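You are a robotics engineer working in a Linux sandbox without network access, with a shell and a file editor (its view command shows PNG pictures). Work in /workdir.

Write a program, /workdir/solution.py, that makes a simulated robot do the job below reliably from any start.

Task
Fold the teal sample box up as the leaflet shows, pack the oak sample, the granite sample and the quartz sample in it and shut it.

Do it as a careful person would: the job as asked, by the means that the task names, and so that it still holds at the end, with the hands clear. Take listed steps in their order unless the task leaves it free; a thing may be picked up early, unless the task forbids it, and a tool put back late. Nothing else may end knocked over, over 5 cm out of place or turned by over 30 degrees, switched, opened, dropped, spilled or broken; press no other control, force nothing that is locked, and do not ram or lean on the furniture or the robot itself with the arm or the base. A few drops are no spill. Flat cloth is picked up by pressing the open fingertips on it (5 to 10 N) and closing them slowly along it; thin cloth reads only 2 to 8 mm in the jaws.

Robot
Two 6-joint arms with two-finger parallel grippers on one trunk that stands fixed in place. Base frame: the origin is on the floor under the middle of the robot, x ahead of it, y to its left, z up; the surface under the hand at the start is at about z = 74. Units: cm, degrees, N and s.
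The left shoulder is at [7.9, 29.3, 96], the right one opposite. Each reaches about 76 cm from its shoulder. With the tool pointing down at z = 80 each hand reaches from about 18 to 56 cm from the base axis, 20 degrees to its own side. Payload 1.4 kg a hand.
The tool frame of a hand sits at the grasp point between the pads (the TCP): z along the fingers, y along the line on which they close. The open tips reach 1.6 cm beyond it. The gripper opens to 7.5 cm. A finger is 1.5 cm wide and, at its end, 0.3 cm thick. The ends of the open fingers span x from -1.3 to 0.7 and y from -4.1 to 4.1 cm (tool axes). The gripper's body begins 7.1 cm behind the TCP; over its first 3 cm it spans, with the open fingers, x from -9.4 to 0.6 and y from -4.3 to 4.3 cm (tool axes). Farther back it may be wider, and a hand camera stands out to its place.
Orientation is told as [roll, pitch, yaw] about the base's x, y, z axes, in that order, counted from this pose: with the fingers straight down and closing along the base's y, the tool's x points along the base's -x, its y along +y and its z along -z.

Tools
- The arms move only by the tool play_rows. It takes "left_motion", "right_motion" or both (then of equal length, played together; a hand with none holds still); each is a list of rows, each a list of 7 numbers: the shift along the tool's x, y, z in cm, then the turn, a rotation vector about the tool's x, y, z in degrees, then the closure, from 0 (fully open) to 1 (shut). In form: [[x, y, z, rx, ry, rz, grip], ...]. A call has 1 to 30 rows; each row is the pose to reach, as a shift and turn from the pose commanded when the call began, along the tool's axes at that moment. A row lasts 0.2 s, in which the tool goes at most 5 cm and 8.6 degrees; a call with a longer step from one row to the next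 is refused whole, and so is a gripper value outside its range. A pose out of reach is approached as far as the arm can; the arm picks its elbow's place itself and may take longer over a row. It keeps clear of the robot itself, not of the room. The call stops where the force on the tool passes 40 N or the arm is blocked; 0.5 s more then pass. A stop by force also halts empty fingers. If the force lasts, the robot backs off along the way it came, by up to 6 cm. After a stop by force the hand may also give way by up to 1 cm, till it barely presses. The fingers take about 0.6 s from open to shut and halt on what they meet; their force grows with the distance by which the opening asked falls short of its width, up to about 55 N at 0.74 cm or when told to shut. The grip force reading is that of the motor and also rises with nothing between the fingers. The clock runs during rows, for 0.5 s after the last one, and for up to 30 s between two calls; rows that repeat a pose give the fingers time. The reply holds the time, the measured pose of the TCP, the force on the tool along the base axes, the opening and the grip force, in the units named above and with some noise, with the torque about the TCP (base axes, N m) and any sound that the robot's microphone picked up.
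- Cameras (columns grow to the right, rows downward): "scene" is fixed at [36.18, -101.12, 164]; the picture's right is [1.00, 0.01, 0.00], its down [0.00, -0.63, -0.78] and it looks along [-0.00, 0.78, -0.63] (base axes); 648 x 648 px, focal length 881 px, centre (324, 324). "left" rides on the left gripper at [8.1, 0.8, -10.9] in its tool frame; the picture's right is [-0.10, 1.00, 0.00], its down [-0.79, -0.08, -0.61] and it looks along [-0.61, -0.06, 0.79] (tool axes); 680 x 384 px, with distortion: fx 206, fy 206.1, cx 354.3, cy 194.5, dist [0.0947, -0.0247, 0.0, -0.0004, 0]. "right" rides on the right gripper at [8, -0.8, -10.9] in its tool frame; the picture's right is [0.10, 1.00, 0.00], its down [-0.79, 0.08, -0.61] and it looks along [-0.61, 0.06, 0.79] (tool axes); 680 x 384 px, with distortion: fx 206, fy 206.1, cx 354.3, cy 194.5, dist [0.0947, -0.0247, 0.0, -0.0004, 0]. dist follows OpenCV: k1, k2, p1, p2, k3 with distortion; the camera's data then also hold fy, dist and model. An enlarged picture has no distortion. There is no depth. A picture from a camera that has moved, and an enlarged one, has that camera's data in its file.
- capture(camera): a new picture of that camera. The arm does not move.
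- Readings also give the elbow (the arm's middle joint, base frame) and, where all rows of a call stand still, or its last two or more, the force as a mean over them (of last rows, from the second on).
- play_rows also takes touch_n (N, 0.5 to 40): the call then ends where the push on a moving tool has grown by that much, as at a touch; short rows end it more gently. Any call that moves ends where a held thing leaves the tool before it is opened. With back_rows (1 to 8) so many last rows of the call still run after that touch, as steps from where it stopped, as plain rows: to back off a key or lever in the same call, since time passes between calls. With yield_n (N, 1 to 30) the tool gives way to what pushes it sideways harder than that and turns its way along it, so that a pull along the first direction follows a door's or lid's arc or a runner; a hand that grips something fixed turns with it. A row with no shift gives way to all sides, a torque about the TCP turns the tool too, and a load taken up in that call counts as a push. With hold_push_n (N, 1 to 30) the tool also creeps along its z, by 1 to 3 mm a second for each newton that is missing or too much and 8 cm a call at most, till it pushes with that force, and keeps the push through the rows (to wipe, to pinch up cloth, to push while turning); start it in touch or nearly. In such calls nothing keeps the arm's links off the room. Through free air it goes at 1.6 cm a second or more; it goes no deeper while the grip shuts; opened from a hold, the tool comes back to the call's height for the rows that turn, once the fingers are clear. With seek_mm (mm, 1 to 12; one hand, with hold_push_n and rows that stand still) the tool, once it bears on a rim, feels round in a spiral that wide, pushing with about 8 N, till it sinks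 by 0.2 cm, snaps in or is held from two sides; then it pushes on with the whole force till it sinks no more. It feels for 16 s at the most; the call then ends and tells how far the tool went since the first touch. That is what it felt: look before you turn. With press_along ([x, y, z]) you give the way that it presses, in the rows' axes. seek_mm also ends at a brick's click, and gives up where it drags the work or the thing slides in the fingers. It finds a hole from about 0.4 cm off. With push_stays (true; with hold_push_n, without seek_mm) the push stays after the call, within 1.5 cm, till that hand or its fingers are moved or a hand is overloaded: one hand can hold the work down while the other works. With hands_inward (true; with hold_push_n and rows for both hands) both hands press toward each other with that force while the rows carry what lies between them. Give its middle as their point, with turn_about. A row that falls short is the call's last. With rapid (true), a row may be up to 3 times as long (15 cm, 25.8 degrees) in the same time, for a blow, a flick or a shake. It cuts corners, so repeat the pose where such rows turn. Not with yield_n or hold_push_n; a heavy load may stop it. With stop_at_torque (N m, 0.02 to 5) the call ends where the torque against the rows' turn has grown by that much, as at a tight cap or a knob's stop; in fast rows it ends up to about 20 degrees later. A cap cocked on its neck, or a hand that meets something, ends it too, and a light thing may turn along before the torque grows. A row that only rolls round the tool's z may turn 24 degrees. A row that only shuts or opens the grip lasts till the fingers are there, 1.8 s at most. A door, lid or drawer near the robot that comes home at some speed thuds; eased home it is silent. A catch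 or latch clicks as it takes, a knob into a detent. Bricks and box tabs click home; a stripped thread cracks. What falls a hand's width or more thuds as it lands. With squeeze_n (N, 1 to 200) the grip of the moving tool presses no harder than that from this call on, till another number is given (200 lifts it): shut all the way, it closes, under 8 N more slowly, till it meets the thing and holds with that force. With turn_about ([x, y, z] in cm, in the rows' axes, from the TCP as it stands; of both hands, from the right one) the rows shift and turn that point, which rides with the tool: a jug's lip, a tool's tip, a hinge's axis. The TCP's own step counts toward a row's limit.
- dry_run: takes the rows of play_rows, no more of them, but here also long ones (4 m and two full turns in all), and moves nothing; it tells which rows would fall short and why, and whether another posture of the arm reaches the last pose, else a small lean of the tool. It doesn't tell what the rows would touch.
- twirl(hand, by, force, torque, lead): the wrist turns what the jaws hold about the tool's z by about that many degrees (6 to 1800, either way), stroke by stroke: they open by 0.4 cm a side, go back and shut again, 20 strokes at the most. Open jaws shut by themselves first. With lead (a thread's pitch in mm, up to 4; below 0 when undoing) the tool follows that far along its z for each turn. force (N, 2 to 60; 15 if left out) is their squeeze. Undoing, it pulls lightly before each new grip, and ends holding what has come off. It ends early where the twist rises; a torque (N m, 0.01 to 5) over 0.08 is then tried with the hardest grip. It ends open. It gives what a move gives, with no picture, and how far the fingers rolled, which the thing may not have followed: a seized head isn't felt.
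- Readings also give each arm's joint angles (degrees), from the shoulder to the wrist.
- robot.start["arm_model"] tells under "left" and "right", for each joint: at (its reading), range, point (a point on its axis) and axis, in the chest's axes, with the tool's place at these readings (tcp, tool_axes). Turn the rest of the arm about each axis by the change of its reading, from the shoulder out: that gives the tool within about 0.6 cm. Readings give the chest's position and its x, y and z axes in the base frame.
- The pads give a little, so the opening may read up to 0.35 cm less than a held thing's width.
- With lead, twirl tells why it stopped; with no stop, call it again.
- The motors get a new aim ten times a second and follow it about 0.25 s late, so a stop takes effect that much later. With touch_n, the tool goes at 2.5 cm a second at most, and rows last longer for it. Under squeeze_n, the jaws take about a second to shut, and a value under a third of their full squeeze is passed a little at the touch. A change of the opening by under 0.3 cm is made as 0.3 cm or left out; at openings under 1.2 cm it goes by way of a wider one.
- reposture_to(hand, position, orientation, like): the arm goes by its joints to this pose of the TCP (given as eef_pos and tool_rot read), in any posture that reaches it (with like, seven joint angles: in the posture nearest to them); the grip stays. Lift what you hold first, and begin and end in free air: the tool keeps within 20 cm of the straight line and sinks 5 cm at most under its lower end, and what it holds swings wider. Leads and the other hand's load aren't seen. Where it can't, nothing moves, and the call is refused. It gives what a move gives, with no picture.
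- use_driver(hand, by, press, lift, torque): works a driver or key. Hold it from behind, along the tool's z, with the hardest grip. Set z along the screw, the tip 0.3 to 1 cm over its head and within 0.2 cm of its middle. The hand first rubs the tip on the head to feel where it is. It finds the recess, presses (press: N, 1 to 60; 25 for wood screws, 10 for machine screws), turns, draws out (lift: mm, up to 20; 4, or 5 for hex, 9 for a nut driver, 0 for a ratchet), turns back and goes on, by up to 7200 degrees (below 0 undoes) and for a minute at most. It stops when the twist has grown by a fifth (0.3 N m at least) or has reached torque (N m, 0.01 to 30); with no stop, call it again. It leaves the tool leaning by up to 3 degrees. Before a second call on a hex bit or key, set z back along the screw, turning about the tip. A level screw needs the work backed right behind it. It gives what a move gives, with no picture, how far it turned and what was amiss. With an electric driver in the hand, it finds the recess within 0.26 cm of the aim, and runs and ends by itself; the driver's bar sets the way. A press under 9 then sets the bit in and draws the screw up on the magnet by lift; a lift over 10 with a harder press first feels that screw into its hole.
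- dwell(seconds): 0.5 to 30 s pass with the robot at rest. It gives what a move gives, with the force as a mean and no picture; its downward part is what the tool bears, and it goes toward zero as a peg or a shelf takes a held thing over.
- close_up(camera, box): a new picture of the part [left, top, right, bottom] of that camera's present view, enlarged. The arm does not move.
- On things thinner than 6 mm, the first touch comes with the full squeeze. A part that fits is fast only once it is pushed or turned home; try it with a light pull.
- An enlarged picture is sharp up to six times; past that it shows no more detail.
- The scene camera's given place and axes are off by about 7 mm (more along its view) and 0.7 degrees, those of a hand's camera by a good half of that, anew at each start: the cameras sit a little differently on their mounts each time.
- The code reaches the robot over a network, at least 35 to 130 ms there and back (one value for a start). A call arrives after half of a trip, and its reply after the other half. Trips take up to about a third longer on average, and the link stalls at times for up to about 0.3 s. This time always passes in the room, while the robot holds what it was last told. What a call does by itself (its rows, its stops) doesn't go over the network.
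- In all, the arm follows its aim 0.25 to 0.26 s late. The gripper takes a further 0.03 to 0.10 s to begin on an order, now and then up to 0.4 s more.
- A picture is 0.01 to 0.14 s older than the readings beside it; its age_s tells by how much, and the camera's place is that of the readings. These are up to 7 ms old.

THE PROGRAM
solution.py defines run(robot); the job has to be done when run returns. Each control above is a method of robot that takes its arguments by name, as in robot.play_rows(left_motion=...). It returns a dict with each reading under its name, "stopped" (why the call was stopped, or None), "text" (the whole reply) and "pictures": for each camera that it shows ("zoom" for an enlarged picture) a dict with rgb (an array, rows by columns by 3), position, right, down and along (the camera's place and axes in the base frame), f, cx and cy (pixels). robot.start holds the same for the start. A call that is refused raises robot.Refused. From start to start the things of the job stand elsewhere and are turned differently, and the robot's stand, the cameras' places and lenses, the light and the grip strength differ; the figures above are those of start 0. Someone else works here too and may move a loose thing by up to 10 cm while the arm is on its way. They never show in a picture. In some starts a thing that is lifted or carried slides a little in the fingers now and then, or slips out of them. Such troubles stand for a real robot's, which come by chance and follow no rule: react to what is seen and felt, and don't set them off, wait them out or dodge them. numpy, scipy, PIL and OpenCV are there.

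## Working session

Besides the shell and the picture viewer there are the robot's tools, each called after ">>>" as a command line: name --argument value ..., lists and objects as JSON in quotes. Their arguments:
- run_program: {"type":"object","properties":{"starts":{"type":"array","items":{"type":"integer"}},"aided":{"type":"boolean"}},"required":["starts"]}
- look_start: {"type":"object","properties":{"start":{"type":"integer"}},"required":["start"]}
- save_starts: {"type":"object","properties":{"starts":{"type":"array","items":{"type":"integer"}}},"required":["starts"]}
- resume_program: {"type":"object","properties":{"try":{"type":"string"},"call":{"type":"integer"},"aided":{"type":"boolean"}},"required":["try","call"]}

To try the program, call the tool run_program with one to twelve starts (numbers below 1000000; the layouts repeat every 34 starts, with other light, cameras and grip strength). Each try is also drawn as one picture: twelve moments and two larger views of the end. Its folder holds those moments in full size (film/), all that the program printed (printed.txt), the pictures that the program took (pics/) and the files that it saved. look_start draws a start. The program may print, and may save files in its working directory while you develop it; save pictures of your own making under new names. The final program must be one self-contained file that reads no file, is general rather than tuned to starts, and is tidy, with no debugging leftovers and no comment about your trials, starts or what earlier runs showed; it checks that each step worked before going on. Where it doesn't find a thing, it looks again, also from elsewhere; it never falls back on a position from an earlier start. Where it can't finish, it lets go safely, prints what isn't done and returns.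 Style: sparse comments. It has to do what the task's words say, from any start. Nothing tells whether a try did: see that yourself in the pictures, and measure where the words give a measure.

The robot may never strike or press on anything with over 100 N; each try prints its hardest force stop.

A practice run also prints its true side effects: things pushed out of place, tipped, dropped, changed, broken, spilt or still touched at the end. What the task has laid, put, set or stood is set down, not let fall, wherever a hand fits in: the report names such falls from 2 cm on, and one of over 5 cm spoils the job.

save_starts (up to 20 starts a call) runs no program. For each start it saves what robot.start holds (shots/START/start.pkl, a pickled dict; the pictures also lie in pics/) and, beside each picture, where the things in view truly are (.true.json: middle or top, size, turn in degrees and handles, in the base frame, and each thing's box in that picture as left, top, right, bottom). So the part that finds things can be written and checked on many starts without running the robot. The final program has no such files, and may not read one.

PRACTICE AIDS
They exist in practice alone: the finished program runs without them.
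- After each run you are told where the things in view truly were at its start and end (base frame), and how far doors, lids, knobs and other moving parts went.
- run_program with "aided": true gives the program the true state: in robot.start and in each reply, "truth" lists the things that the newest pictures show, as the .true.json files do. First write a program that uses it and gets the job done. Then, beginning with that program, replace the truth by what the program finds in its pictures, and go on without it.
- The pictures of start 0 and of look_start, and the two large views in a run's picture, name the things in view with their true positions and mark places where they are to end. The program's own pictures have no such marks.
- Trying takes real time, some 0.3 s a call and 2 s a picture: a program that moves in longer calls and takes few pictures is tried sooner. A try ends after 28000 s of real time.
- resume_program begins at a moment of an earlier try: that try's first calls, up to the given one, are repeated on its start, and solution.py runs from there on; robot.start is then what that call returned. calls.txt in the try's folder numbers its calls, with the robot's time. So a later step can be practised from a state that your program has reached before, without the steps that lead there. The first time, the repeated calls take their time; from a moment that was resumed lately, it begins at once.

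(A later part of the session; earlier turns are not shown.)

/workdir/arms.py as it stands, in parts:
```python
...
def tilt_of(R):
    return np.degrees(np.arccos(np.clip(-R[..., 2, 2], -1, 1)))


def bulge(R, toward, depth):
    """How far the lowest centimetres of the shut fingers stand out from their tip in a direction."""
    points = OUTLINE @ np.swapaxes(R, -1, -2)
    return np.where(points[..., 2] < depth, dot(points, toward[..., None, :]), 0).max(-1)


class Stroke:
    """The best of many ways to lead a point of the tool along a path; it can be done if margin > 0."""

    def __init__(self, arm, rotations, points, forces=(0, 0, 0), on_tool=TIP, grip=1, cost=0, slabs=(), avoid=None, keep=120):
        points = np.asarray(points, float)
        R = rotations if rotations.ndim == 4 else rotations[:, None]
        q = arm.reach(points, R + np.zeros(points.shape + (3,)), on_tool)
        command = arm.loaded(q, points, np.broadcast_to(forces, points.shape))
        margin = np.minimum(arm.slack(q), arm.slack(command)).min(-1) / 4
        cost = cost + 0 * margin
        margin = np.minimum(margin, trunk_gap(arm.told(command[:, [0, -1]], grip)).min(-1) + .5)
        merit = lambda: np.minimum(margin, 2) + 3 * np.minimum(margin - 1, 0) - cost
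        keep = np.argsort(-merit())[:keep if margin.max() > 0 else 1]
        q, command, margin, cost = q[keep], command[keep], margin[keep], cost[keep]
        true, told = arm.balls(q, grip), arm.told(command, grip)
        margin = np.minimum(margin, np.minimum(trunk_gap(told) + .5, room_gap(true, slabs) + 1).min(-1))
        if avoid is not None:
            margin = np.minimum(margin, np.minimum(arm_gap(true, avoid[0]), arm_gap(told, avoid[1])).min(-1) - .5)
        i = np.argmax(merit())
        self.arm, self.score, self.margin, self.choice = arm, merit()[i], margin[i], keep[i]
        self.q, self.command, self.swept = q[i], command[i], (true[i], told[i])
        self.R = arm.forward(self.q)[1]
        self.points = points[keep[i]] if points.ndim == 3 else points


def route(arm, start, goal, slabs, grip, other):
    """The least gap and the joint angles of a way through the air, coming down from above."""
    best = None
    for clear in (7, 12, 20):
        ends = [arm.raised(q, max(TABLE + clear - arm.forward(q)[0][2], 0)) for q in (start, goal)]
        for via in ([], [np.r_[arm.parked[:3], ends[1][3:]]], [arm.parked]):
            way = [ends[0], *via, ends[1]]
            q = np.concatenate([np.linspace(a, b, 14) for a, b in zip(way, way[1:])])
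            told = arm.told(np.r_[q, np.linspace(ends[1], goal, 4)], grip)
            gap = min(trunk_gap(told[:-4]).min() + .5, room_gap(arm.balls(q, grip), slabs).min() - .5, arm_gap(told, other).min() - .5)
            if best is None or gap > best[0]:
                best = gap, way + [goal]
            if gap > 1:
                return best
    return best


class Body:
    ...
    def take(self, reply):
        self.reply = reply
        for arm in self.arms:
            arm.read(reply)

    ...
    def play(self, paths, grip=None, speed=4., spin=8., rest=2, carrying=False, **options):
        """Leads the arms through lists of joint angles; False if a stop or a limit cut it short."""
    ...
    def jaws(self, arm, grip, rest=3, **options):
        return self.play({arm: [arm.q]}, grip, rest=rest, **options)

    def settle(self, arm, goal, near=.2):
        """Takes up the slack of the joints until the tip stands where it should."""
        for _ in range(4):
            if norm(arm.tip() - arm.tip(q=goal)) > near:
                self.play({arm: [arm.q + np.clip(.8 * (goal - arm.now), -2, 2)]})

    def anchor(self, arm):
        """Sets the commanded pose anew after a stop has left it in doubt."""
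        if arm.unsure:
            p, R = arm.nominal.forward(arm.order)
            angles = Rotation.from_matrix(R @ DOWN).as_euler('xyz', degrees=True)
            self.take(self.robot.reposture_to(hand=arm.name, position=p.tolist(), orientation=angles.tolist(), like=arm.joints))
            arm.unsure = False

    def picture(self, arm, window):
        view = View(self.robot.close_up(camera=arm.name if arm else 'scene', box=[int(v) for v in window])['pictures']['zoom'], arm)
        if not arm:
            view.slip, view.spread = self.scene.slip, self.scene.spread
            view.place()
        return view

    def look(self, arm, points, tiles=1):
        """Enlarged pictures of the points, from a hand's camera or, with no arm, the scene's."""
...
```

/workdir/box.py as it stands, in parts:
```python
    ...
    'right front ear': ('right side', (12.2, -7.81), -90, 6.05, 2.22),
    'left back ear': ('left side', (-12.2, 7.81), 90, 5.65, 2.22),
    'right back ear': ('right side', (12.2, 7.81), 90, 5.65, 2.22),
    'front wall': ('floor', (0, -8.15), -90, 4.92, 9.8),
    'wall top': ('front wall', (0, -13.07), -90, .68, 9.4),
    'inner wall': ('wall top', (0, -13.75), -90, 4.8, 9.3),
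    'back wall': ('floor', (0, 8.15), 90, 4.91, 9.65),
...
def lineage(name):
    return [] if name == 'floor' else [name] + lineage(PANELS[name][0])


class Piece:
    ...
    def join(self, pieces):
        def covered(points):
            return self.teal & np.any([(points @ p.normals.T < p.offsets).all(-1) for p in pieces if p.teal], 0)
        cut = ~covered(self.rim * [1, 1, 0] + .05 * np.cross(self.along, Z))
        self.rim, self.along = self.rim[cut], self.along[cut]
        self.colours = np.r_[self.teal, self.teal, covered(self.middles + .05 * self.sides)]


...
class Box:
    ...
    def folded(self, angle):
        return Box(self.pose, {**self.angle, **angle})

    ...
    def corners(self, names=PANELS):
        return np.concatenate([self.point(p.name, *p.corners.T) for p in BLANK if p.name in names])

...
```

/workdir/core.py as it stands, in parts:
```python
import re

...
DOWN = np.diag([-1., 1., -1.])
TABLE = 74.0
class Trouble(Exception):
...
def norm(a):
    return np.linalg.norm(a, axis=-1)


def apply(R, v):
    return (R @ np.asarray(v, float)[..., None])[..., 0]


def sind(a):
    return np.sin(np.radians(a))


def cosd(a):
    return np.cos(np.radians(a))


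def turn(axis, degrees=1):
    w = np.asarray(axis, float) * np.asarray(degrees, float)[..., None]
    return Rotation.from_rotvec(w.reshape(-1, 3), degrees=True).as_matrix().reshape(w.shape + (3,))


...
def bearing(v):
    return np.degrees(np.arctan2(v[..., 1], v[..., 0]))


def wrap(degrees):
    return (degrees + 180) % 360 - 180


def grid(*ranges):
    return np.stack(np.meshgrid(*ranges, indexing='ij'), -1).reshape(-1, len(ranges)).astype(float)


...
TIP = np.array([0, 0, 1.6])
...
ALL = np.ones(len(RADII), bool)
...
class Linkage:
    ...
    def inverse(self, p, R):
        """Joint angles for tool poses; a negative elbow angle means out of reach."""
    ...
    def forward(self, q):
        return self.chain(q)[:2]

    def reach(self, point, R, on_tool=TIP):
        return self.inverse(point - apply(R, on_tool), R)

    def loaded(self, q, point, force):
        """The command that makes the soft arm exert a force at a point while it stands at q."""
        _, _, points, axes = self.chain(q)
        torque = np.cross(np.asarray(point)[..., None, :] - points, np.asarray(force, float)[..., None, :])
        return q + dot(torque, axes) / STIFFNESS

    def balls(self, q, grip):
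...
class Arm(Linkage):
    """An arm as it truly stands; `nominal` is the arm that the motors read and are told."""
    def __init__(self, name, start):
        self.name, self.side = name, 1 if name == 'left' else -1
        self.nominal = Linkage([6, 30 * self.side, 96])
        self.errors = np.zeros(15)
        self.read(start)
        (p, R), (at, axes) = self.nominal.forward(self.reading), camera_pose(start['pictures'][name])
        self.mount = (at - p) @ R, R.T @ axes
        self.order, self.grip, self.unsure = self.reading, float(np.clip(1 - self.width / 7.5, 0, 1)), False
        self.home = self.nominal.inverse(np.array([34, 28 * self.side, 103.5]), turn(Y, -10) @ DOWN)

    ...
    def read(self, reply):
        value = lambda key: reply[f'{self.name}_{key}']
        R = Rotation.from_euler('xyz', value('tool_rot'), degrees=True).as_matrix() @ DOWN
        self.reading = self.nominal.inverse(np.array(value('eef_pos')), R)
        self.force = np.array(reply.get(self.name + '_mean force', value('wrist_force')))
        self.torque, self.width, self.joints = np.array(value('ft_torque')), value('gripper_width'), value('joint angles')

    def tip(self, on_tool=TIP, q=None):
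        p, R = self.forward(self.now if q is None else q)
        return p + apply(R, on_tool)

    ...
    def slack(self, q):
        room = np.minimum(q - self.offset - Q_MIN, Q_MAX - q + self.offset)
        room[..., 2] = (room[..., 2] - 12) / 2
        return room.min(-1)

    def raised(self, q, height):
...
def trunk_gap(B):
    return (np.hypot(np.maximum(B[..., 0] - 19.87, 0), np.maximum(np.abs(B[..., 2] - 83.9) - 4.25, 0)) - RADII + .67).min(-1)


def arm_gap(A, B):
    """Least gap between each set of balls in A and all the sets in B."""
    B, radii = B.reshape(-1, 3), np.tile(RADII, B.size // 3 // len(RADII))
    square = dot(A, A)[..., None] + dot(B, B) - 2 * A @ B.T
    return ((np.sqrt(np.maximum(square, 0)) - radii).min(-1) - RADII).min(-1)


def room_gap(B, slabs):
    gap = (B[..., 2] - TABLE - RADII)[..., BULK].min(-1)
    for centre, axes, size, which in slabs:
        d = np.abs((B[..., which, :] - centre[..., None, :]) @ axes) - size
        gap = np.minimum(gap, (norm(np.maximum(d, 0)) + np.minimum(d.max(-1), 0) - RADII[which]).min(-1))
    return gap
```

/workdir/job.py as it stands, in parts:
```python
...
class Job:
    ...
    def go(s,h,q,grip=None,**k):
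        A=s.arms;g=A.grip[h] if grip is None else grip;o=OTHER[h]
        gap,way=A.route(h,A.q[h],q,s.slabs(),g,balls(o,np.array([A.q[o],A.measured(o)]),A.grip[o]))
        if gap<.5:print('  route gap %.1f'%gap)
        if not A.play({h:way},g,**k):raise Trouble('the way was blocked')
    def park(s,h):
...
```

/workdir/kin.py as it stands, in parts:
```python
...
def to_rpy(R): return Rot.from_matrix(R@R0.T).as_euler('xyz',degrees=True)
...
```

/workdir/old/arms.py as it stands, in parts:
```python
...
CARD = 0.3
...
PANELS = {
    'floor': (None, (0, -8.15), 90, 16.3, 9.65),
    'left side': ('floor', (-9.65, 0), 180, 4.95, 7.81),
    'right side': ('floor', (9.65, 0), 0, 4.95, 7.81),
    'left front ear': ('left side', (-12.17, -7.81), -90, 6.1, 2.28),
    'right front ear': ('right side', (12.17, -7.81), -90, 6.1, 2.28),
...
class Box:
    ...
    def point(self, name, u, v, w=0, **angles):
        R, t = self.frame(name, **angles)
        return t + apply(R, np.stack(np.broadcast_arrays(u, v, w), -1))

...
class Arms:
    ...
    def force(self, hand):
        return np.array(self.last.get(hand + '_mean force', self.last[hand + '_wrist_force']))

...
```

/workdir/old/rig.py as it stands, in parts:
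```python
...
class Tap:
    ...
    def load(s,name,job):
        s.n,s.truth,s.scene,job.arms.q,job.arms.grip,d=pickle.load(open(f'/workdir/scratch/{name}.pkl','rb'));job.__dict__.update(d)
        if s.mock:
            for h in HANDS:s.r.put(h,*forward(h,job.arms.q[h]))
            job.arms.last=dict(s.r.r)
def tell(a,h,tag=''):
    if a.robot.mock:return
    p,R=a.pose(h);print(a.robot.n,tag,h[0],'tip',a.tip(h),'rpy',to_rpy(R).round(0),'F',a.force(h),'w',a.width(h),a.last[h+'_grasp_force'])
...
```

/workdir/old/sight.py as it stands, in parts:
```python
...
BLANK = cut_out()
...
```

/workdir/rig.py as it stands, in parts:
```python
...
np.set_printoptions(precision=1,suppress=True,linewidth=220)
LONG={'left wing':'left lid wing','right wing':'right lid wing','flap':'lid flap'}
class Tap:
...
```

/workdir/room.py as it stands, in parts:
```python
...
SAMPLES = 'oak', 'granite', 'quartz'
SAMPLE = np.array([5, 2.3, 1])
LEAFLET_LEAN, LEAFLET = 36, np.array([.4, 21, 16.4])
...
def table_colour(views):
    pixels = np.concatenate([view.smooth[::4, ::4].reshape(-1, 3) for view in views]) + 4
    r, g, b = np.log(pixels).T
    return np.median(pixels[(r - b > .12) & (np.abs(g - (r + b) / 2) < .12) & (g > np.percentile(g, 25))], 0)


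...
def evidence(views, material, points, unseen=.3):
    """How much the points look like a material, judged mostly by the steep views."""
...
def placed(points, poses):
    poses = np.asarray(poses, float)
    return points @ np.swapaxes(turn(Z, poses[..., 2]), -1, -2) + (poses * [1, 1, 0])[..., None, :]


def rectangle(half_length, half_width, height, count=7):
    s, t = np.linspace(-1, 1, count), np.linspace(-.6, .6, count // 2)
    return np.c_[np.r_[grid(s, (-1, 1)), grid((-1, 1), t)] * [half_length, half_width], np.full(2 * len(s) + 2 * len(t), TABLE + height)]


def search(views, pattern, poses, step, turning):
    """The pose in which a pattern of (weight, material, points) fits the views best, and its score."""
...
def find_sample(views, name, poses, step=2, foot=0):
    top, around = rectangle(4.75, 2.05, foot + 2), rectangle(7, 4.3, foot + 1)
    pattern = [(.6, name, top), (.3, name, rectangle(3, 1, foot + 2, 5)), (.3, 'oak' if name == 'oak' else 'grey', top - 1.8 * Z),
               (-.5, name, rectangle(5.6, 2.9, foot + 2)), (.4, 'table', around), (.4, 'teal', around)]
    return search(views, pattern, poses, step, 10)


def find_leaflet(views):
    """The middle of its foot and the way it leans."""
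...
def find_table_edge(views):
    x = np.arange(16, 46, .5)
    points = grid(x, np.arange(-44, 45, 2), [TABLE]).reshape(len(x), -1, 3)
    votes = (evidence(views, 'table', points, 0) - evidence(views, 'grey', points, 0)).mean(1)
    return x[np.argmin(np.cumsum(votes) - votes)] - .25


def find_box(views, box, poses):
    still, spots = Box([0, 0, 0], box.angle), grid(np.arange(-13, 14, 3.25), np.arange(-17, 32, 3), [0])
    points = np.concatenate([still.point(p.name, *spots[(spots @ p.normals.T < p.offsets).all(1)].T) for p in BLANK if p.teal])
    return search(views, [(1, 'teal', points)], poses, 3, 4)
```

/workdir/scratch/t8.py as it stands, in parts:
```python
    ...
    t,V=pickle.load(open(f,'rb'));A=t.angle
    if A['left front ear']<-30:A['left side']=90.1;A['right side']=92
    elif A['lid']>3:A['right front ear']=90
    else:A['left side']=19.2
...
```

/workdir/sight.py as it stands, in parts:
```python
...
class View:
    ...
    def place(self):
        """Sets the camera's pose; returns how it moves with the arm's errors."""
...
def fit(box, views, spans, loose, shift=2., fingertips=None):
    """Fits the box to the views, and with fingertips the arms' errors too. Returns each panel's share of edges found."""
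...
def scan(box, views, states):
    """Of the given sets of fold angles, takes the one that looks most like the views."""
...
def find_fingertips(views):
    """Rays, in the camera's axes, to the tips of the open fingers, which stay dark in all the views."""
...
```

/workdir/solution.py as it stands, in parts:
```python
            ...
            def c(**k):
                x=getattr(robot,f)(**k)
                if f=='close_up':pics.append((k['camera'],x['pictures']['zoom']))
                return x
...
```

```bash
cd /workdir && cp job.py old/job_oldapi.py && python - <<'E'
s=open('arms.py').read()
a=s.index("class Stroke:");b=s.index("def route(")
s=s[:a]+'''class Stroke:
    """The best of many ways to lead a point of the tool along a path; it can be done if margin > 0."""

    def __init__(self, arm, rotations, points, forces=(0, 0, 0), on_tool=TIP, grip=1, cost=0, slabs=(), avoid=None):
        R = rotations if rotations.ndim == 4 else rotations[:, None]
        points = np.asarray(points, float) + np.zeros((len(R), 1, 1))
        q = arm.reach(points, R + np.zeros(points.shape + (3,)), on_tool)
        margin, cost = arm.slack(q).min(-1) / 4, cost + np.zeros(len(R))
        merit = lambda margin, cost: np.minimum(margin, 2) + 3 * np.minimum(margin - 1, 0) - cost
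        order = np.argsort(-merit(margin, cost))
        self.arm, self.score, self.margin = arm, -np.inf, min(margin.max(), -1)
        for part in np.array_split(order, len(order) // 60 + 1):
            part = part[(margin[part] > -.5) & (merit(margin[part], cost[part]) > self.score)]
            if not len(part):
                continue
            command = arm.loaded(q[part], points[part], np.broadcast_to(forces, points.shape)[part])
            true, told = arm.balls(q[part], grip), arm.told(command, grip)
            room = np.minimum(margin[part], np.minimum(arm.slack(command) / 4, trunk_gap(told) + .5).min(-1))
            left = room > -.5
            if left.any():
                room[left] = np.minimum(room[left], room_gap(true[left], slabs).min(-1) + 1)
                left = room > -.5
            if avoid is not None and left.any():
                room[left] = np.minimum(room[left], np.minimum(arm_gap(true[left], avoid[0]), arm_gap(told[left], avoid[1])).min(-1) - .5)
            i = np.argmax(merit(room, cost[part]))
            if merit(room, cost[part])[i] > self.score and room[i] > -.5:
                self.score, self.margin, self.choice = merit(room, cost[part])[i], room[i], part[i]
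                self.q, self.points, self.command, self.swept = q[part[i]], points[part[i]], command[i], (true[i], told[i])
                self.R = arm.forward(self.q)[1]


def best(strokes):
    return max(strokes, key=lambda stroke: stroke.score)


'''+s[b:]
open('arms.py','w').write(s)
s=open('core.py').read()
s=s.replace("np.array([34, 28 * self.side, 103.5]), turn(Y, -10) @ DOWN)","np.array([31, 30 * self.side, 98.]), DOWN)")
open('core.py','w').write(s)
E
cat > survey.py <<'E'
from arms import *

# ---- Knowing where things are

COARSE, FINE = (4, 4, 3, 2, 1.2, .7, .4, .3, .3), (1.5, 1, .6, .4, .3, .3)
ANYWHERE = grid(np.arange(17, 79, 2), np.arange(-66, 63, 2), np.arange(0, 180, 30))


def sample_gap(pose, points):
    """Least distance over the table from a sample to the points."""
    d = np.abs((points * [1, 1, 0] - pose * [1, 1, 0]) @ turn(Z, pose[2]))[..., :2] - SAMPLE[:2]
    return norm(np.maximum(d, 0)).min(-1)


class Surveyor(Body):
    def __init__(self, robot):
        super().__init__(robot)
        self.box, self.loose, self.packed = Box([40, 0, 0]), {}, {}
        self.stirred, self.doubted = [], False

    def slabs(self, box=None, touched=(), spared=()):
        """What the arms must keep off; for a box in another place, samples in its way count as gone."""
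        box = box or self.box
        leaning = turn(Z, self.leaflet[2]) @ turn(Y, LEAFLET_LEAN)
        found = [(np.r_[self.leaflet[:2], TABLE] + leaning[:, 2] * LEAFLET[2], leaning, LEAFLET + [1.4, 1.4, 0], ALL)]
        for name, pose in self.loose.items():
            if name not in spared and (np.array_equal(box.pose, self.box.pose) or sample_gap(pose, placed(self.outline, box.pose)) > 3):
                found.append((np.r_[pose[:2], TABLE + 1], turn(Z, pose[2]), SAMPLE + [1, 1, 1], ALL))
        return found + box.slabs(touched, spared)

    def leaflet_gap(self, points):
        depth, across, up = np.moveaxis((points - np.r_[self.leaflet[:2], TABLE]) @ turn(Z, self.leaflet[2]), -1, 0)
        return np.maximum(up * np.tan(np.radians(LEAFLET_LEAN)) - depth, np.abs(across) - LEAFLET[1]).min(-1)

    def go(self, arm, q, grip=None, **options):
        grip, other = arm.grip if grip is None else grip, arm.other
        gap, way = route(arm, arm.q, q, self.slabs(), grip, other.told(np.array([other.q, other.now]), other.grip))
        if gap < .3: self.log('route gap %.1f' % gap)  #dev
        if not self.play({arm: way}, grip, **options):
            raise Trouble('the way was blocked')

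    def park(self, *arms):
        for arm in arms or self.arms:
            if np.abs(arm.q - arm.parked).max() > 1e-6:
                self.go(arm, arm.parked, 0)
            self.anchor(arm)

    def overview(self, aside=0):
        """Steep pictures of the whole table."""
        views = []
        for x, z, pitch in ((29, 96.5, 5), (43, 101, -12), (51, 104, -27)):
            self.play({arm: [arm.reach(np.array([x, (32 + aside) * arm.side, z]), turn(Y, pitch) @ DOWN)] for arm in self.arms}, 0, rest=3)
            views += [self.picture(arm, (left, 0, left + 320, 181)) for arm in self.arms for left in (40, 350)]
        self.play({arm: [arm.parked] for arm in self.arms})
        return views

    def tour(self, arm, count=7):
        """Pictures of the flat blank from postures as unlike as can be."""
        middle = self.box.point('floor', 0, 6)
        R = leaning([15, 32], 30)[:, None]
        tips = grid((28, 35, 42), middle[1] + np.arange(-12, 13, 8), (TABLE + 7, TABLE + 14))
        lens = tips + apply(R, arm.mount[0] - TIP)
        ray = apply(R, [-.35, 0, 1])
        aimed = (norm(lens + ray * ((TABLE - lens[..., 2]) / ray[..., 2])[..., None] - middle) < 13) & (ray[..., 2] < -.6)
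        q = arm.reach(tips, R + 0 * lens[..., None])[aimed]
        q = q[arm.slack(q) > 10]
        B = arm.balls(q, 0)
        free = (trunk_gap(B) > 3) & (arm_gap(B, arm.other.balls(arm.other.q, 0)) > 4) & (room_gap(B, self.slabs()) > 3)
        q, chosen, views = q[free], [arm.parked], []
        for _ in range(count):
            chosen.append(q[np.argmax(norm((q[:, None] - chosen) / [40, 40, 40, 30, 25, 90]).min(1))])
        for pose in sorted(chosen[1:], key=lambda pose: pose[5]):
            self.go(arm, pose, 0, rest=3)
            views.append(self.picture(arm, (140, 10, 570, 253)))
        self.park(arm)
        return views

    def study(self):
        """Finds the blank and, from pictures of it, how the arms truly stand; then all the rest."""
        for aside in (0, 8, -8):
            self.chart = self.overview(aside)
            for arm in self.arms:
                arm.table_colour = table_colour([view for view in self.chart if view.arm is arm])
            self.leaflet = find_leaflet(self.chart)[1]
            views = self.chart + [self.picture(None, (0, 0, *self.scene.rgb.shape[1::-1]))]
            spots = grid(np.arange(22, 62, 3), np.arange(-36, 37, 3), np.arange(-90, 90, 12))
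            poses = [find_box(self.chart, self.box, spots + [0, 0, yaw])[1] for yaw in (0, 180)]
            if self.calibrate(views, max(poses, key=lambda pose: self.calibrate(views, pose))) < .4:
                continue
            tours = {arm: self.tour(arm) for arm in self.arms}
            share = fit(self.box, sum(tours.values(), views), COARSE, {}, 2, {arm: find_fingertips(tours[arm]) for arm in self.arms})['all']
            self.log('study %.2f' % share, self.box.pose, *[arm.errors for arm in self.arms])  #dev
            if share > .6:
                self.scene.slip, self.scene.spread = views[-1].slip, np.repeat([.2, .1], 3)
                self.scene.place()
                self.leaflet, self.edge = find_leaflet(self.chart)[1], find_table_edge(self.chart)
                return self.find_samples(SAMPLES, self.chart)
        raise Trouble('the flat box was not found')

    def calibrate(self, views, pose):
        for arm in self.arms:
            arm.errors = np.zeros(15)
        for view in views:
            view.slip = np.zeros(6)
        self.box = Box(pose)
        return fit(self.box, views, COARSE, {}, 4, dict.fromkeys(self.arms, ()))['all']

    def find_samples(self, names, views=None):
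        for aside in (0, 8, -8, 16):
            self.chart = views = views or self.overview(aside)
            found = {name: find_sample(views, name, ANYWHERE) for name in names}
            self.log('samples', found, 'leaflet', self.leaflet, 'edge', self.edge)  #dev
            self.loose.update({name: pose for name, (score, pose) in found.items() if score > .9})
            names, views = [name for name in names if found[name][0] <= .9], None
            if not names:
                return
        raise Trouble(f'the {names[0]} sample was not found')

    @property
    def outline(self):
        """Points all over the box, were it at the origin."""
        return spread_over(Box([0, 0, 0], self.box.angle))

    def survey(self):
        """Measures the box anew, the folds just worked on over their whole range."""
        self.park()
        views = []
        for aside in (None, 0, 8):
            if aside is not None:
                views = self.overview(aside)
                nearby = self.box.pose + grid(np.arange(-18, 19, 3), np.arange(-18, 19, 3), np.arange(-60, 61, 10))
                self.box.pose = find_box(views, self.box, nearby)[1]
            around = self.box.corners()
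            around = np.r_[around, around * [1, 1, 0] + (TABLE + 5) * Z]
            views += [view for arm in self.arms for view in self.look(arm, around, 2)] + self.look(None, around)
            fit(self.box, views, COARSE, {}, 3)
            for states in self.stirred:
                scan(self.box, views, states)
            self.shares = fit(self.box, views, FINE, {name: 6 for name in HINGES})
            self.seen(views)  #dev
            if self.shares['all'] > .4:
                self.stirred = []
                return
        raise Trouble('the box was lost from view')

    def confirm(self, arm):
        """A last look before touching the box, in case it was moved."""
        check, around = Box(self.box.pose, self.box.angle), self.box.corners()
        share = fit(check, self.look(arm, around) + self.look(None, around), FINE, {})['all']
        self.log('confirm %.2f' % share, check.pose - self.box.pose)  #dev
        self.doubted = not self.doubted and (share < .3 or norm((check.pose - self.box.pose) / [1, 1, 4]) > .6)
        if self.doubted:
            raise Trouble('the box is not where it was')
E
python - <<'E'
s=open('/workdir/room.py').read()
a=s.index("def find_box(")
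s=s[:a]+'''def spread_over(box, spots=grid(np.arange(-13, 14, 3.25), np.arange(-17, 32, 3), [0]), rims=True):
    inner = [box.point(p.name, *spots[(spots @ p.normals.T < p.offsets).all(1)].T) for p in BLANK if p.teal]
    return np.concatenate(inner + [box.point(p.name, *p.rim[::4].T) for p in BLANK if rims])


def find_box(views, box, poses):
    return search(views, [(1, 'teal', spread_over(Box([0, 0, 0], box.angle), rims=False))], poses, 3, 4)
'''
open('/workdir/room.py','w').write(s)
E
cat > moves.py <<'E'
from survey import *

# ---- Folding. Each move is a generator: it plans for a given box, yields its margin, and acts when resumed.

SPOTS = {'side': (-6, -3, 0, 3, 6), 'wall': (-2, 0, 2), 'wing': (-2, 0, 2), 'flap': (-5, 0, 5)}
SPRING = {'side': .6, 'ear': .18, 'wing': .4, 'flap': .5}
HOLDING, SWEEPING, STIRRING = leaning([0, 15, 30, 42], 30), leaning([0, 8, 16, 24]), leaning([0, 12, 22], 15)


def kind(name):
    return name.split()[-1]


def hanging_on(name):
    return [other for other in HINGES if name in lineage(other)]


def across_jaws(out, pitches):
    """Upright tool rotations whose jaws close along `out`, either way round."""
    return np.concatenate([turn(out, pitches) @ turn(Z, bearing(out) + yaw) @ DOWN for yaw in (-90, 90)])


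def crease_moment(name, angle, start):
    """N cm: the card is springy at first and then gives."""
    return SPRING[kind(name)] * np.maximum(np.minimum(angle - start, 16 + .365 * (angle - 16)), 0)


def arc(out, up, angle):
    """The directions along a panel and off its outer face."""
    return np.outer(cosd(angle), out) + np.outer(sind(angle), up), np.outer(sind(angle), out) - np.outer(cosd(angle), up)


def any_angle(name, low=-48, high=126):
    return [{name: angle} for angle in range(low, high, 4)]


class Folder(Surveyor):
    def with_holder(self, box, strokes, spots, pull, force, slabs):
        """The best stroke and a place where the other hand can hold the card down meanwhile, with their margin."""
        found = -np.inf, -1, None, None
        for stroke in sorted((s for s in strokes if s.margin > -.5), key=lambda s: -s.score):
            arm, middle = stroke.arm, stroke.points[len(stroke.points) // 2]
            costs = np.abs((spots - middle) @ np.cross(pull, Z)) / 15
            for cost, spot in sorted(zip(costs, spots), key=lambda c: c[0]):
                if stroke.score + 2 - cost < found[0] + .3 or spot[0] < self.edge + 2 or (spot - middle)[1] * arm.side > 5:
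                    continue
                holder = Stroke(arm.other, HOLDING, [spot], -Z * force, cost=(tilt_of(HOLDING) / 30) ** 2 + cost, slabs=slabs, avoid=stroke.swept)
                if stroke.score + holder.score > found[0] and route(arm, arm.parked, stroke.q[0], self.slabs(box), 1, np.r_[holder.swept])[0] > 0:
                    found = stroke.score + holder.score, min(stroke.margin, holder.margin), stroke, holder
        return found[1:]

    def hold(self, holder):
        arm = holder.arm
        self.go(arm, arm.raised(holder.q[0], 1.5), 1, squeeze_n=200)
        self.confirm(arm)
        self.must({arm: holder.command}, speed=1)
        self.tell(arm, 'hold')  #dev

    def must(self, paths, *grip, **options):
        if not self.play(paths, *grip, **options):
            raise Trouble('a move was cut short')

    def release(self, arm, height=3, grip=None):
        """Takes the load off a hand, opens it if asked, and lifts it."""
        self.play({arm: [arm.now]}, rest=0)
        if grip is not None:
            self.jaws(arm, grip)
        self.play({arm: [arm.raised(arm.q, height)]}, speed=2, rest=0)

    def crease(self, box, name, top=50, squeeze=22, push=27):
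        """Starts a fold: one finger holds the card down behind the crease while the other lifts the cut edge."""
        middle, axis, out, _ = box.crease(name)
        length, fold = PANELS[name][3], np.linspace(0, top, 6)
        span = lambda lever: np.c_[lever + length * cosd(fold), length * sind(fold)]
        lever, pitches = 6.95 - length, np.arange(-25, 26, 5.)
        R = turn(axis, bearing(span(lever))) @ across_jaws(out, pitches)[:, None]
        inner = np.sign(R[:, :1, :, 1] @ -out)[..., None] * Y * 3.3 + TIP
        spots = [middle + axis * s - out * lever + Z * CARD / 2 for s in SPOTS[kind(name)]]
        spots = [p for p in spots if min(p[0], p[0] + 7.7 * out[0]) > self.edge + 1]
        if not spots:
            yield -1
        stroke = best(Stroke(arm, R, [spot] * 6, -Z * push, inner, .1, np.tile(np.abs(pitches), 2) / 25 + norm(spot - middle) / 12, self.slabs(box))
                      for arm in self.arms for spot in spots)
        yield stroke.margin
        self.stirred = [any_angle(name, 0, 60)]
        arm, spot, R = stroke.arm, stroke.points[0], turn(axis, -2.3) @ stroke.R[0]
        finger = lambda width: np.array([-np.clip(R[2, 0] * 8, -.6, .6), np.sign(R[:, 1] @ -out) * (width / 2 + .1), TIP[2]])
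        above = arm.reach(spot + Z * 1.2, R, finger(7.5))
        self.go(arm, above, 0, squeeze_n=squeeze)
        self.settle(arm, above, .12)
        self.confirm(arm)
        self.must({arm: [arm.loaded(arm.reach(spot, R, finger(7.5)), spot + out * 1.6, -Z * push)]}, speed=.8)
        self.tell(arm, 'press', arm.tip(finger(7.5)) - spot, arm.tip(finger(7.5) * [1, -1, 1]) - spot - out * 7.7, 'cop', np.array(arm.torque) @ axis / max(arm.force[2], 1) * 100)  #dev
        self.jaws(arm, 1, 8, squeeze_n=squeeze)
        self.tell(arm, 'clamp')  #dev
        if arm.width < length + .6:
            raise Trouble('the finger slid over the edge')
        spot, R, span = arm.tip(finger(arm.width)), arm.forward(arm.now)[1], span(arm.width - length)
        q = arm.reach(spot, turn(axis, bearing(span)) @ R, np.array([finger(width) for width in norm(span)]))
        self.play({arm: arm.loaded(q, spot, -Z * push)[1:]}, rest=1)
        self.tell(arm, 'rolled')  #dev
        self.release(arm, 4, 0)

    def sweep(self, box, name, top, dwell=0):
        """Bends a started fold far over with one finger, so that it springs back to about upright."""
        middle, axis, out, up = box.crease(name)
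        length, start = PANELS[name][3], box.angle[name]
        radius = length - .9
        angle = np.array([start, *[a for a in range(30, 165, 15) if start + 5 < a < top - 5], top])
        along, face = arc(out, up, angle)
        tips = np.where((angle < 90)[:, None], along * length - up * .9 + out * .5, along * radius + face * .45)
        tips[:, 2] = np.maximum(tips[:, 2] * (angle != start if start < 55 else 1), -.1)
        slope = np.interp(angle, [0, 60, 90, 120, 150, 180], [10, 10, -10, -50, -78, -90])
        moment = crease_moment(name, angle, start) * np.interp(angle, [120, 150, 160], [1, 1.8, 2.8] if kind(name) == 'side' else [1, 1.2, 1.5])
        forces = (moment / np.where(angle < 90, length, radius) / sind(angle + slope))[:, None] * arc(-out, up, slope)[0]
        tips, forces, angle = np.r_[tips[:1] + out * 1.3, tips], np.r_[[0 * Z], forces], np.r_[start, angle]
        lean = -np.degrees(np.arcsin(SWEEPING[:, :, 2] @ out))
        usable = (SWEEPING[:, :, 0] @ out < .25) & (lean > -3)
        R, cost, slabs = SWEEPING[usable], np.abs(lean[usable] - 14) / 20, self.slabs(box.folded({name: angle}), hanging_on(name))
        strokes = [Stroke(arm, R, middle + axis * s + tips, forces, cost=cost + tilt_of(R) / 50 + abs(s) / 10, slabs=slabs)
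                   for arm in self.arms for s in SPOTS[kind(name)]]
        parent = PANELS[name][0]
        spots = box.point(parent, *grid((-6, -2, 2, 6), (-4, 0, 4) if parent == 'floor' else (10.5, 15, 19, 23)).T, CARD / 2)
        spots = spots[(spots - middle) @ out < -length - 3]
        margin, stroke, holder = self.with_holder(box, strokes, spots, out, 15, self.slabs(box) + box.folded({name: top}).slabs())
        yield margin
        self.stirred = [any_angle(name, 0)] + [any_angle(ear) for ear in hanging_on(name)[1:]]
        arm = stroke.arm
        self.hold(holder)
        above = arm.raised(stroke.q[0], 1.5)
        self.go(arm, above, 1, squeeze_n=200)
        self.settle(arm, above, .3)
        self.must({arm: [arm.raised(stroke.q[0], -.4)]}, speed=1)
        self.tell(arm, 'down', stroke.points[0])  #dev
        self.must({arm: stroke.command[1:]}, speed=1.5, rest=5)
        self.tell(arm, 'swept', stroke.points[-1], -forces[-1])  #dev
        if dwell:
            self.take(self.robot.dwell(seconds=dwell))
        back = [arm.raised(q, .5) for q in stroke.q[angle >= 100][::-1]]
        self.play({arm: back + [arm.raised(back[-1], 4)]}, speed=2, rest=0)
        self.release(holder.arm)

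    def tuck_ear(self, box, name, top, dwell=0):
        """Pushes an ear round its upright crease and well past the corner."""
        middle, axis, out, up = box.crease(name)
        start, radius = box.angle[name], 4.
        angle = np.r_[start, np.linspace(start, top, 8)]
        along, face = arc(out, up, angle)
        tips = middle + along * radius + face * np.r_[1.35, [.15] * 8][:, None]
        tips[:, 2] = TABLE + 2.2
        forces = -face * (crease_moment(name, angle, start) * np.interp(angle, [130, 160], [1, 2]) / radius)[:, None]
        R = np.concatenate([STIRRING[:, None] @ turn(Z, -np.sign(axis[2]) * share * (angle - start)) for share in (0, .25, .5)])
        proud = bulge(R, -face, 2.6)
        R, proud = R[proud.max(-1) < 2.1], proud[proud.max(-1) < 2.1]
        strokes = [Stroke(arm, R, tips + face * proud[..., None], forces, cost=tilt_of(R[:, 0]) / 30 + proud.mean(-1),
                          slabs=self.slabs(box, spared=[name])) for arm in self.arms]
        spots = box.point('floor', *grid((-4, 0, 4), (3, 7, 11) if 'front' in name else (-3, 1)).T, CARD / 2)
        margin, stroke, holder = self.with_holder(box, strokes, spots, out, 16, self.slabs(box))
        yield margin
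        self.stirred = [any_angle(name)]
        arm = stroke.arm
        self.hold(holder)
        self.go(arm, stroke.q[0], 1, squeeze_n=200)
        self.settle(arm, stroke.q[0], .4)
        self.must({arm: stroke.command[1:]}, speed=1.5)
        self.tell(arm, 'swept', stroke.points[-1], -forces[-1])  #dev
        if dwell:
            self.take(self.robot.dwell(seconds=dwell))
        back = stroke.q[angle > 65][::-1]
        self.play({arm: [*back, arm.raised(back[-1], 5)]}, speed=2, rest=0)
        self.release(holder.arm)

    def slide(self, box, name, goal):
        """Takes a raised panel between the fingers and slides the box to a new pose."""
        angle = max(box.angle[name], 50)
        half = max(PANELS[name][3] * sind(angle - box.angle[name]) + .5, 1.9)
        radius, grip = max(2.2, ((half + .3) * cosd(angle) + .2) / sind(angle)), 1 - half / 3.75
        pitches, poses = np.arange(-30, 31, 10.), np.linspace(box.pose, goal, 5)[[0, 0, 1, 2, 3, 4, 4]]
        middle, axis, out, up = Box([0, 0, 0], box.angle).crease(name)
        R = turn(Z, poses[:, 2]) @ (turn(axis, angle - 90) @ across_jaws(out, pitches))[:, None]
        tips = middle + np.outer(radius + np.r_[3.3, [0] * 5, 3.3], arc(out, up, angle)[0]) + np.outer([0, 0, .7, .7, .7, .2, 0], Z)
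        slabs = self.slabs(box, spared=PANELS)
        near = [(placed(centre[None], poses)[:, 0], turn(Z, poses[:, 2]) @ axes, size, which)
                for centre, axes, size, which in Box([0, 0, 0], box.angle).slabs(spared=[name])]
        stroke = best(Stroke(arm, R, placed((tips + axis * s)[:, None], poses)[:, 0], grip=grip, slabs=slabs + near,
                             cost=np.tile(np.abs(pitches), 2) / 30 + abs(s) / 15) for arm in self.arms for s in SPOTS[kind(name)])
        yield stroke.margin
        self.stirred = [any_angle(name, 0)] * (angle == 50)
        arm, q = stroke.arm, stroke.q
        self.go(arm, q[0], grip, squeeze_n=20)
        self.settle(arm, q[0])
        self.confirm(arm)
        self.must({arm: [q[1]]}, speed=1.5)
        self.jaws(arm, 1, 6)
        self.tell(arm, 'grip', stroke.points[1])  #dev
        self.box.pose = np.array(goal, float)
        self.must({arm: q[2:6]}, speed=2, spin=4)
        self.settle(arm, q[5], .4)
        self.jaws(arm, grip)
        self.play({arm: [q[6]]}, speed=2, rest=0)
E
```

```text
(no output)
```

```bash
cd /workdir && cat >> moves.py <<'E'

    def roll(self, box):
        """Raises the front wall by its far edge, rolls the inner wall over the ears, and pinches the two together."""
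        middle, axis, out, up = box.crease('front wall')
        # The pushing finger's place and force (outward, upward), the opening and the lean
        way = np.array([[12, -.1, 0, 0, 0, 35], [9.2, 0, -1, 0, 0, 35], [8.7, 2.6, -1, 1.2, 0, 35], [7.1, 5.3, -2, .8, 0, 35],
                        [4.9, 7.3, -2.5, -.3, 0, 35], [4.9, 7.3, -2.5, -.3, 6, 35], [2.1, 8.4, -2.8, -1.5, 6, 35],
                        [-1.2, 8, -2.7, -2.8, 6, 35], [-3.3, 6.8, -2.4, -3.8, 6, 35], [-4.1, 5.1, -2, -5, 6, 35],
                        [-4, 4, -1.5, -6, 5.4, 35], [-3.2, 3, -1, -8, 3.8, 20], [-2.5, 2.4, -.5, -10, 2.6, 5],
                        [-2.2, 2.2, 0, -10, 2.3, 0], [-.9, 2, 0, -6, 0, 0]])
        pitches, grips = np.arange(-30, 31, 10.), 1 - way[:, 4] / 7.5
        R = turn(axis, -way[:, 5]) @ across_jaws(out, pitches)[:, None]
        pusher = np.sign(R[..., 1] @ -out)[..., None] * Y * np.maximum(way[:, 4], way[:, 5] < 1)[:, None] / 2 + TIP
        slabs = self.slabs(box, spared=hanging_on('front wall') + ['left front ear', 'right front ear'])
        strokes = [Stroke(arm, R, middle + way[:, :2] @ [out, up], way[:, 2:4] @ [out, up], pusher, .3, np.tile(np.abs(pitches), 2) / 20, slabs)
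                   for arm in self.arms]
        margin, stroke, holder = self.with_holder(box, strokes, box.point('floor', *grid((-4, 0, 4), (6, 11)).T, CARD / 2), out, 16, self.slabs(box))
        yield margin
        self.stirred = [[dict(zip(hanging_on('front wall'), angles)) for angles in grid(range(0, 100, 15), (0, 30, 60), range(0, 130, 20))]]
        arm = stroke.arm
        self.hold(holder)
        above = arm.raised(stroke.q[0], 1.5)
        self.go(arm, above, 1, squeeze_n=200)
        self.settle(arm, above, .3)
        self.must({arm: [arm.raised(stroke.q[0], -.4)]}, speed=1)
        for a, b in ((1, 5), (5, 6), (6, 10), (10, 12), (12, 14), (14, 15)):
            self.must({arm: stroke.command[a:b]}, grips[a:b], speed=1, spin=3, rest=2 + 5 * (b == 15))
            self.tell(arm, 'roll %d' % b, arm.tip(pusher[stroke.choice, b - 1]) - stroke.points[b - 1]); self.peek()  #dev
        self.release(holder.arm)
        self.release(arm, 7, .1)
E
cat > packing.py <<'E'
from moves import *

# ---- Packing and shutting


class Packer(Folder):
    def carry(self, box, name, goals, costs=0):
        """Takes a sample by its width and sets it down at the best of the given places (x, y, yaw, height)."""
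        pitches, start = np.arange(-40, 41, 10.), self.loose[name]
        goals = np.repeat(goals, 4 * len(pitches), 0)
        choices = np.tile(grid((0, 180), (0, 180), pitches), (len(goals) // 4 // len(pitches), 1))
        R = turn(Z, choices[:, :2] + np.c_[np.full(len(goals), start[2]), goals[:, 2]]) @ DOWN @ turn(Y, choices[:, 2:])
        points = np.stack([np.tile([*start[:2], TABLE + .6], (len(goals), 1)), np.c_[goals[:, :2], goals[:, 3] + .6]], 1)
        cost = np.abs(choices[:, 2]) / 20 + np.repeat(costs + np.zeros(len(goals) // 4 // len(pitches)), 4 * len(pitches))
        stroke = best(Stroke(arm, R, points, grip=.2, cost=cost, slabs=self.slabs(box, spared=[name])) for arm in self.arms)
        yield stroke.margin
        self.loose[name] = goals[stroke.choice, :3]
E
cat > job.py <<'E'
from packing import *

# ---- The job

SIDES = 'left side', 'right side'


class Job(Packer):
    def carry_out(self, move):
        try:
            next(move, None)
        except Trouble as trouble:
            self.log('trouble:', trouble)  #dev
            self.let_go()
        self.survey()

    def let_go(self):
        for arm in self.arms:
            if np.abs(arm.q - arm.parked).max() > 1e-6:
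                self.release(arm, 5, 0 if arm.width > .15 else None)

    def fits(self, poses, outline):
        """Whether the box lies safely on the table, clear of the robot and the leaflet."""
        points = placed(outline, poses)
        return (points[..., 0].mean(-1) > self.edge + 4) & (points[..., 0].min(-1) > 10) & (self.leaflet_gap(points) > .8)

    def stations(self, handy):
        """Poses for the box, those like the handy one first. That one is meant for a box with its lid to the left."""
        x, y, yaw = handy
        if cosd(self.box.pose[2]) < 0:
            y, yaw = -y, 180 - yaw
        offsets = grid(np.arange(-12, 14, 1.5), np.arange(-24, 25, 3), np.arange(-60, 61, 7.5))
        poses = [x, y, self.box.pose[2] + wrap(yaw - self.box.pose[2])] + offsets[np.argsort(norm(offsets / [1, 2, 6]))]
        return poses[self.fits(poses, self.outline)]

    def work(self, what, pending, handy, tries=12):
        """Makes moves until none is pending; slides the box elsewhere when none can be made where it stands."""
        enough = .3
        for _ in range(tries):
            moves = pending(self.box)
            if not moves:
                return
            plans = [move(self.box) for move in moves]
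            margins = [next(plan) for plan in plans]
            self.log(what, [(move.func.__name__, *move.keywords.values()) for move in moves], np.array(margins))  #dev
            if max(margins) > enough:
                self.carry_out(plans[np.argmax(margins)])
                enough = .3
            else:
                self.bring_box(self.station(moves, handy))
                enough = -.3
        if pending(self.box):
            raise Trouble(what)

    def station(self, moves, handy):
        found = []
        for pose in self.stations(handy)[:500]:
            margins = np.array([next(move(Box(pose, self.box.angle))) for move in moves])
            if found or margins.max() > 0:
                found.append((min(margins.max(), 1.2) + .3 * (margins > .7).sum() - .02 * len(found), pose))
            if len(found) > (5 if max(found, default=[0], key=lambda f: f[0])[0] > 1.3 else 60):
                break
        if not found:
            raise Trouble('no place was found to work on the box')
        self.log('station', *max(found, key=lambda f: f[0]), len(found))  #dev
        return max(found, key=lambda f: f[0])[1]

    def way_to(self, goal):
        """The next pose on the way to the goal, and a panel to slide the box by."""
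        box, outline = self.box, self.outline
        names = [name for name in SIDES + ('inner wall', 'flap') if name in SIDES or box.angle['front wall'] < 10]
        for raised in (True, False):
            for share, back in ((1, 0), (.6, 0), (.5, 3), (.3, 0), (.5, 6), (0, 4)):
                pose = box.pose + share * (goal - box.pose) - [back, 0, 0]
                if self.leaflet_gap(placed(outline, np.linspace(box.pose, pose, 6)[1:])).min() < 0:
                    continue
                options = []
                for name in names:
                    if (box.angle[name] > 13) == raised:
                        margin = next(self.slide(box if raised else box.folded({name: 20}), name, pose))
                        options.append((min(margin, 1 if raised else next(self.crease(box, name)), 1) + box.angle[name] / 900, name))
                if options and max(options)[0] > .1:
                    return pose, max(options)[1]
        raise Trouble('the box cannot be moved')

    def bring_box(self, goal):
        for _ in range(8):
            pose, name = self.way_to(goal)
            path = placed(self.outline, np.r_[np.linspace(self.box.pose, pose, 6), [goal]])
            in_way = [sample for sample, at in self.loose.items() if sample_gap(at, path[1:-1]).min() < 1 or sample_gap(at, path[-1]) < 3]
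            self.log('bring', pose, name, in_way)  #dev
            if in_way:
                self.put_aside(in_way[0], path.reshape(-1, 3))
                continue
            move = self.slide(self.box, name, pose) if self.box.angle[name] > 13 else self.crease(self.box, name)
            next(move)
            self.carry_out(move)
            if norm((self.box.pose - goal) / [1, 1.5, 4]) < 1.5:
                return
        raise Trouble('the box cannot be moved')

    def put_aside(self, name, taken):
        places = grid(np.arange(24, 62, 3), np.arange(-63, 64, 3), (0, 90))
        around = placed(rectangle(7, 4.5, 0), places)
        others = np.concatenate([taken] + [placed(rectangle(5, 2.3, 0), at) for other, at in self.loose.items() if other != name])
        gaps = np.array([sample_gap(place, others) for place in places])
        bare = evidence(self.chart, 'table', around, 0) + evidence(self.chart, 'teal', around, 0)
        free = (gaps > 5) & (self.leaflet_gap(around) > 3) & (around[..., 0].min(-1) > self.edge) & (bare.mean(-1) > .85)
        cost = (norm(places[:, :2] - self.loose[name][:2]) / 40 - np.minimum(gaps, 16) / 6 - np.minimum(np.abs(places[:, 1]), 48) / 15)[free]
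        chosen = np.argsort(cost)[:150]
        move = self.carry(self.box, name, np.c_[places[free][chosen], np.full(len(chosen), TABLE)], cost[chosen])
        if not len(chosen) or next(move) < 0:
            raise Trouble(f'the {name} sample is in the way')
        self.carry_out(move)
        self.log('aside', name, self.loose[name])  #dev

    def bends(self, names, least, top, dwell=0):
        def pending(box):
            return [partial(self.tuck_ear, name=name, top=top, dwell=dwell) if kind(name) == 'ear' else
                    partial(self.sweep, name=name, top=top, dwell=dwell) if box.angle[name] > 13 else partial(self.crease, name=name)
                    for name in names if box.angle[name] < least]
        return pending

    def fold(self):
        self.work('raising the sides', self.bends(SIDES, 88, 160, 4), (39, 0, 22))
        self.work('turning the front ears in', self.bends(('left front ear', 'right front ear'), 84, 155), (38, 0, 15))
        self.mark('ears')  #dev
        self.work('rolling the front wall', lambda box: [partial(self.roll) if box.angle['inner wall'] > 13 else partial(self.crease, name='inner wall')] * int(box.angle['front wall'] < 80), (39, 2, 10))
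        self.work('turning the back ears in', self.bends(('left back ear', 'right back ear'), 84, 155), (37, 2, -22))
        self.work('raising the wings', self.bends(('left wing', 'right wing'), 86, 160), (35, -8, -18))
        self.work('raising the flap', self.bends(('flap',), 62, 125), (35, -8, -18))
E
sed -i 's/^import re$/import re\nfrom functools import partial/' core.py
cat > mock.py <<'E'
"""dev: kinematic mock of the whole job.  python mock.py layouts..."""
from rig import *
from job import *
import sys
class Mock:
    def __init__(s,n):
        s.start=pickle.load(open(f'/workdir/shots/{n}/start.pkl','rb'));s.r=dict(s.start);s.r['text']='';s.r['stopped']=None;s.calls=0;s.arm={h:Arm(h,s.start) for h in('left','right')};s.bad=[]
    def play_rows(s,**kw):
        s.calls+=1
        for h,a in s.arm.items():
            m=kw.get(h+'_motion')
            if m:
                p=np.array(s.r[h+'_eef_pos']);R=Rotation.from_euler('xyz',s.r[h+'_tool_rot'],degrees=True).as_matrix()@DOWN;m=np.array(m)
                P,Q=p+m[:,:3]@R.T,R@turn(m[:,3:6]);q=a.inverse(P,Q);g=trunk_gap(a.balls(q,m[-1,6])).min()
                if a.slack(q).min()<-5 or g<-.3:s.bad.append('%s slack %.0f trunk %.1f'%(h,a.slack(q).min(),g))
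                s.r[h+'_eef_pos']=list(P[-1]);s.r[h+'_tool_rot']=list(to_rpy(Q[-1]));s.r[h+'_gripper_width']=7.5*(1-m[-1,6]) or 6.9
        return dict(s.r)
    def __getattr__(s,n):return lambda **k:dict(s.r)
class MockJob(Job):
    verbose=0
    def log(s,*a):
        if s.verbose:print('  %4.0f'%(time.time()-s.t),*a)
        if a[0].startswith(('route','trouble')):s.story.append(a[0]+' '+' '.join(map(str,a[1:])))
    def tell(s,*a):pass
    def peek(s):pass
    def mark(s,*a):pass
    def confirm(s,arm):pass
    def survey(s):s.park();s.stirred=[]
    def carry_out(s,move):
        L=move.gi_frame.f_locals;op=move.__name__;name=L.get('name');top=L.get('top');L={k:L[k] for k in L};b=s.box
        super().carry_out(move)
        if op=='crease':b.angle[name]=21
        if op in('sweep','tuck_ear'):
            b.angle[name]=.635*(top-16)+2
            if kind(name)=='side':b.angle.update({e:-35 for e in hanging_on(name)[1:]})
        if op=='roll':b.angle.update({'front wall':90,'wall top':75,'inner wall':105})
        if op=='latch':b.angle.update({'wall top':90,'inner wall':90})
        if op=='lift_lid':b.angle.update({'back wall':8,'lid':5})
        if op=='shut':b.angle.update({'back wall':90,'lid':90})
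        s.story.append({'slide':'(%.0f,%.0f,%.0f)'%tuple(b.pose),'carry':'carry-%s'%name}.get(op,op[:2]+'-'+''.join(w[0] for w in (name or'').split())))
        s.story+=['!'+x for x in s.robot.bad];s.robot.bad.clear()
def play(n,verbose=0):
    W=pickle.load(open('/workdir/scratch/worlds.pkl','rb'))[n];j=MockJob(Mock(n));j.t=time.time();j.verbose=verbose;j.story=[]
    j.box=Box(W['box']);j.leaflet=W['leaflet'];j.edge=W['edge'];j.loose=dict(W['samples']);j.chart=[]
    import job;job.evidence=lambda v,m,p,u=0:(m=='table')*((p[...,1]<max(52,W['samples']['oak'][1]+8))&(p[...,1]>-64))*1.
    j.play({a:[a.parked] for a in j.arms})
    try:j.fold();end='ok'
    except Trouble as t:end='FAILED '+str(t)
    print(n,end,'%.0fs'%(time.time()-j.t),' '.join(j.story),flush=True)
if __name__=='__main__':
    for n in sys.argv[1:]:
        if n!='v':play(int(n),'v' in sys.argv)
E
export OMP_NUM_THREADS=1; timeout 500 python mock.py v 2
```

```text
     0 raising the sides [('crease', 'left side'), ('crease', 'right side')] [-1.   2.6]
     0 raising the sides [('crease', 'left side'), ('sweep', 'right side', 160, 4)] [-1.   1.9]
     0 raising the sides [('crease', 'left side')] [-1]
     0 station 1.5 [39.  0. 22.] 6
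     0 bring [39.  0. 22.] right side ['quartz']
     1 aside quartz [ 54. -48.  90.]
     1 bring [39.  0. 22.] right side []
     1 raising the sides [('crease', 'left side')] [2.5]
     1 raising the sides [('sweep', 'left side', 160, 4)] [1.7]
     2 turning the front ears in [('tuck_ear', 'left front ear', 155, 0), ('tuck_ear', 'right front ear', 155, 0)] [1.8 2.4]
     2 turning the front ears in [('tuck_ear', 'left front ear', 155, 0)] [1.8]
     2 rolling the front wall [('crease', 'inner wall')] [1.1]
     2 rolling the front wall [('roll',)] [1.2]
     3 turning the back ears in [('tuck_ear', 'left back ear', 155, 0), ('tuck_ear', 'right back ear', 155, 0)] [1. 1.]
     3 turning the back ears in [('tuck_ear', 'left back ear', 155, 0)] [1.]
     3 raising the wings [('crease', 'left wing'), ('crease', 'right wing')] [-1.   2.8]
     3 raising the wings [('crease', 'left wing'), ('sweep', 'right wing', 160, 0)] [-1.   2.1]
     3 raising the wings [('crease', 'left wing')] [-1]
     4 station 1.5 [ 35.  -8. -18.] 6
     4 bring [ 35.  -8. -18.] right side []
     4 raising the wings [('crease', 'left wing')] [2.8]
     5 raising the wings [('sweep', 'left wing', 160, 0)] [1.9]
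     5 raising the flap [('crease', 'flap')] [2.1]
     5 raising the flap [('sweep', 'flap', 125, 0)] [2.3]
2 ok 5s cr-rs sw-rs carry-quartz (39,0,22) cr-ls sw-ls tu-rfe tu-lfe cr-iw ro- tu-rbe tu-lbe cr-rw sw-rw (35,-8,-18) cr-lw sw-lw cr-f sw-f
```

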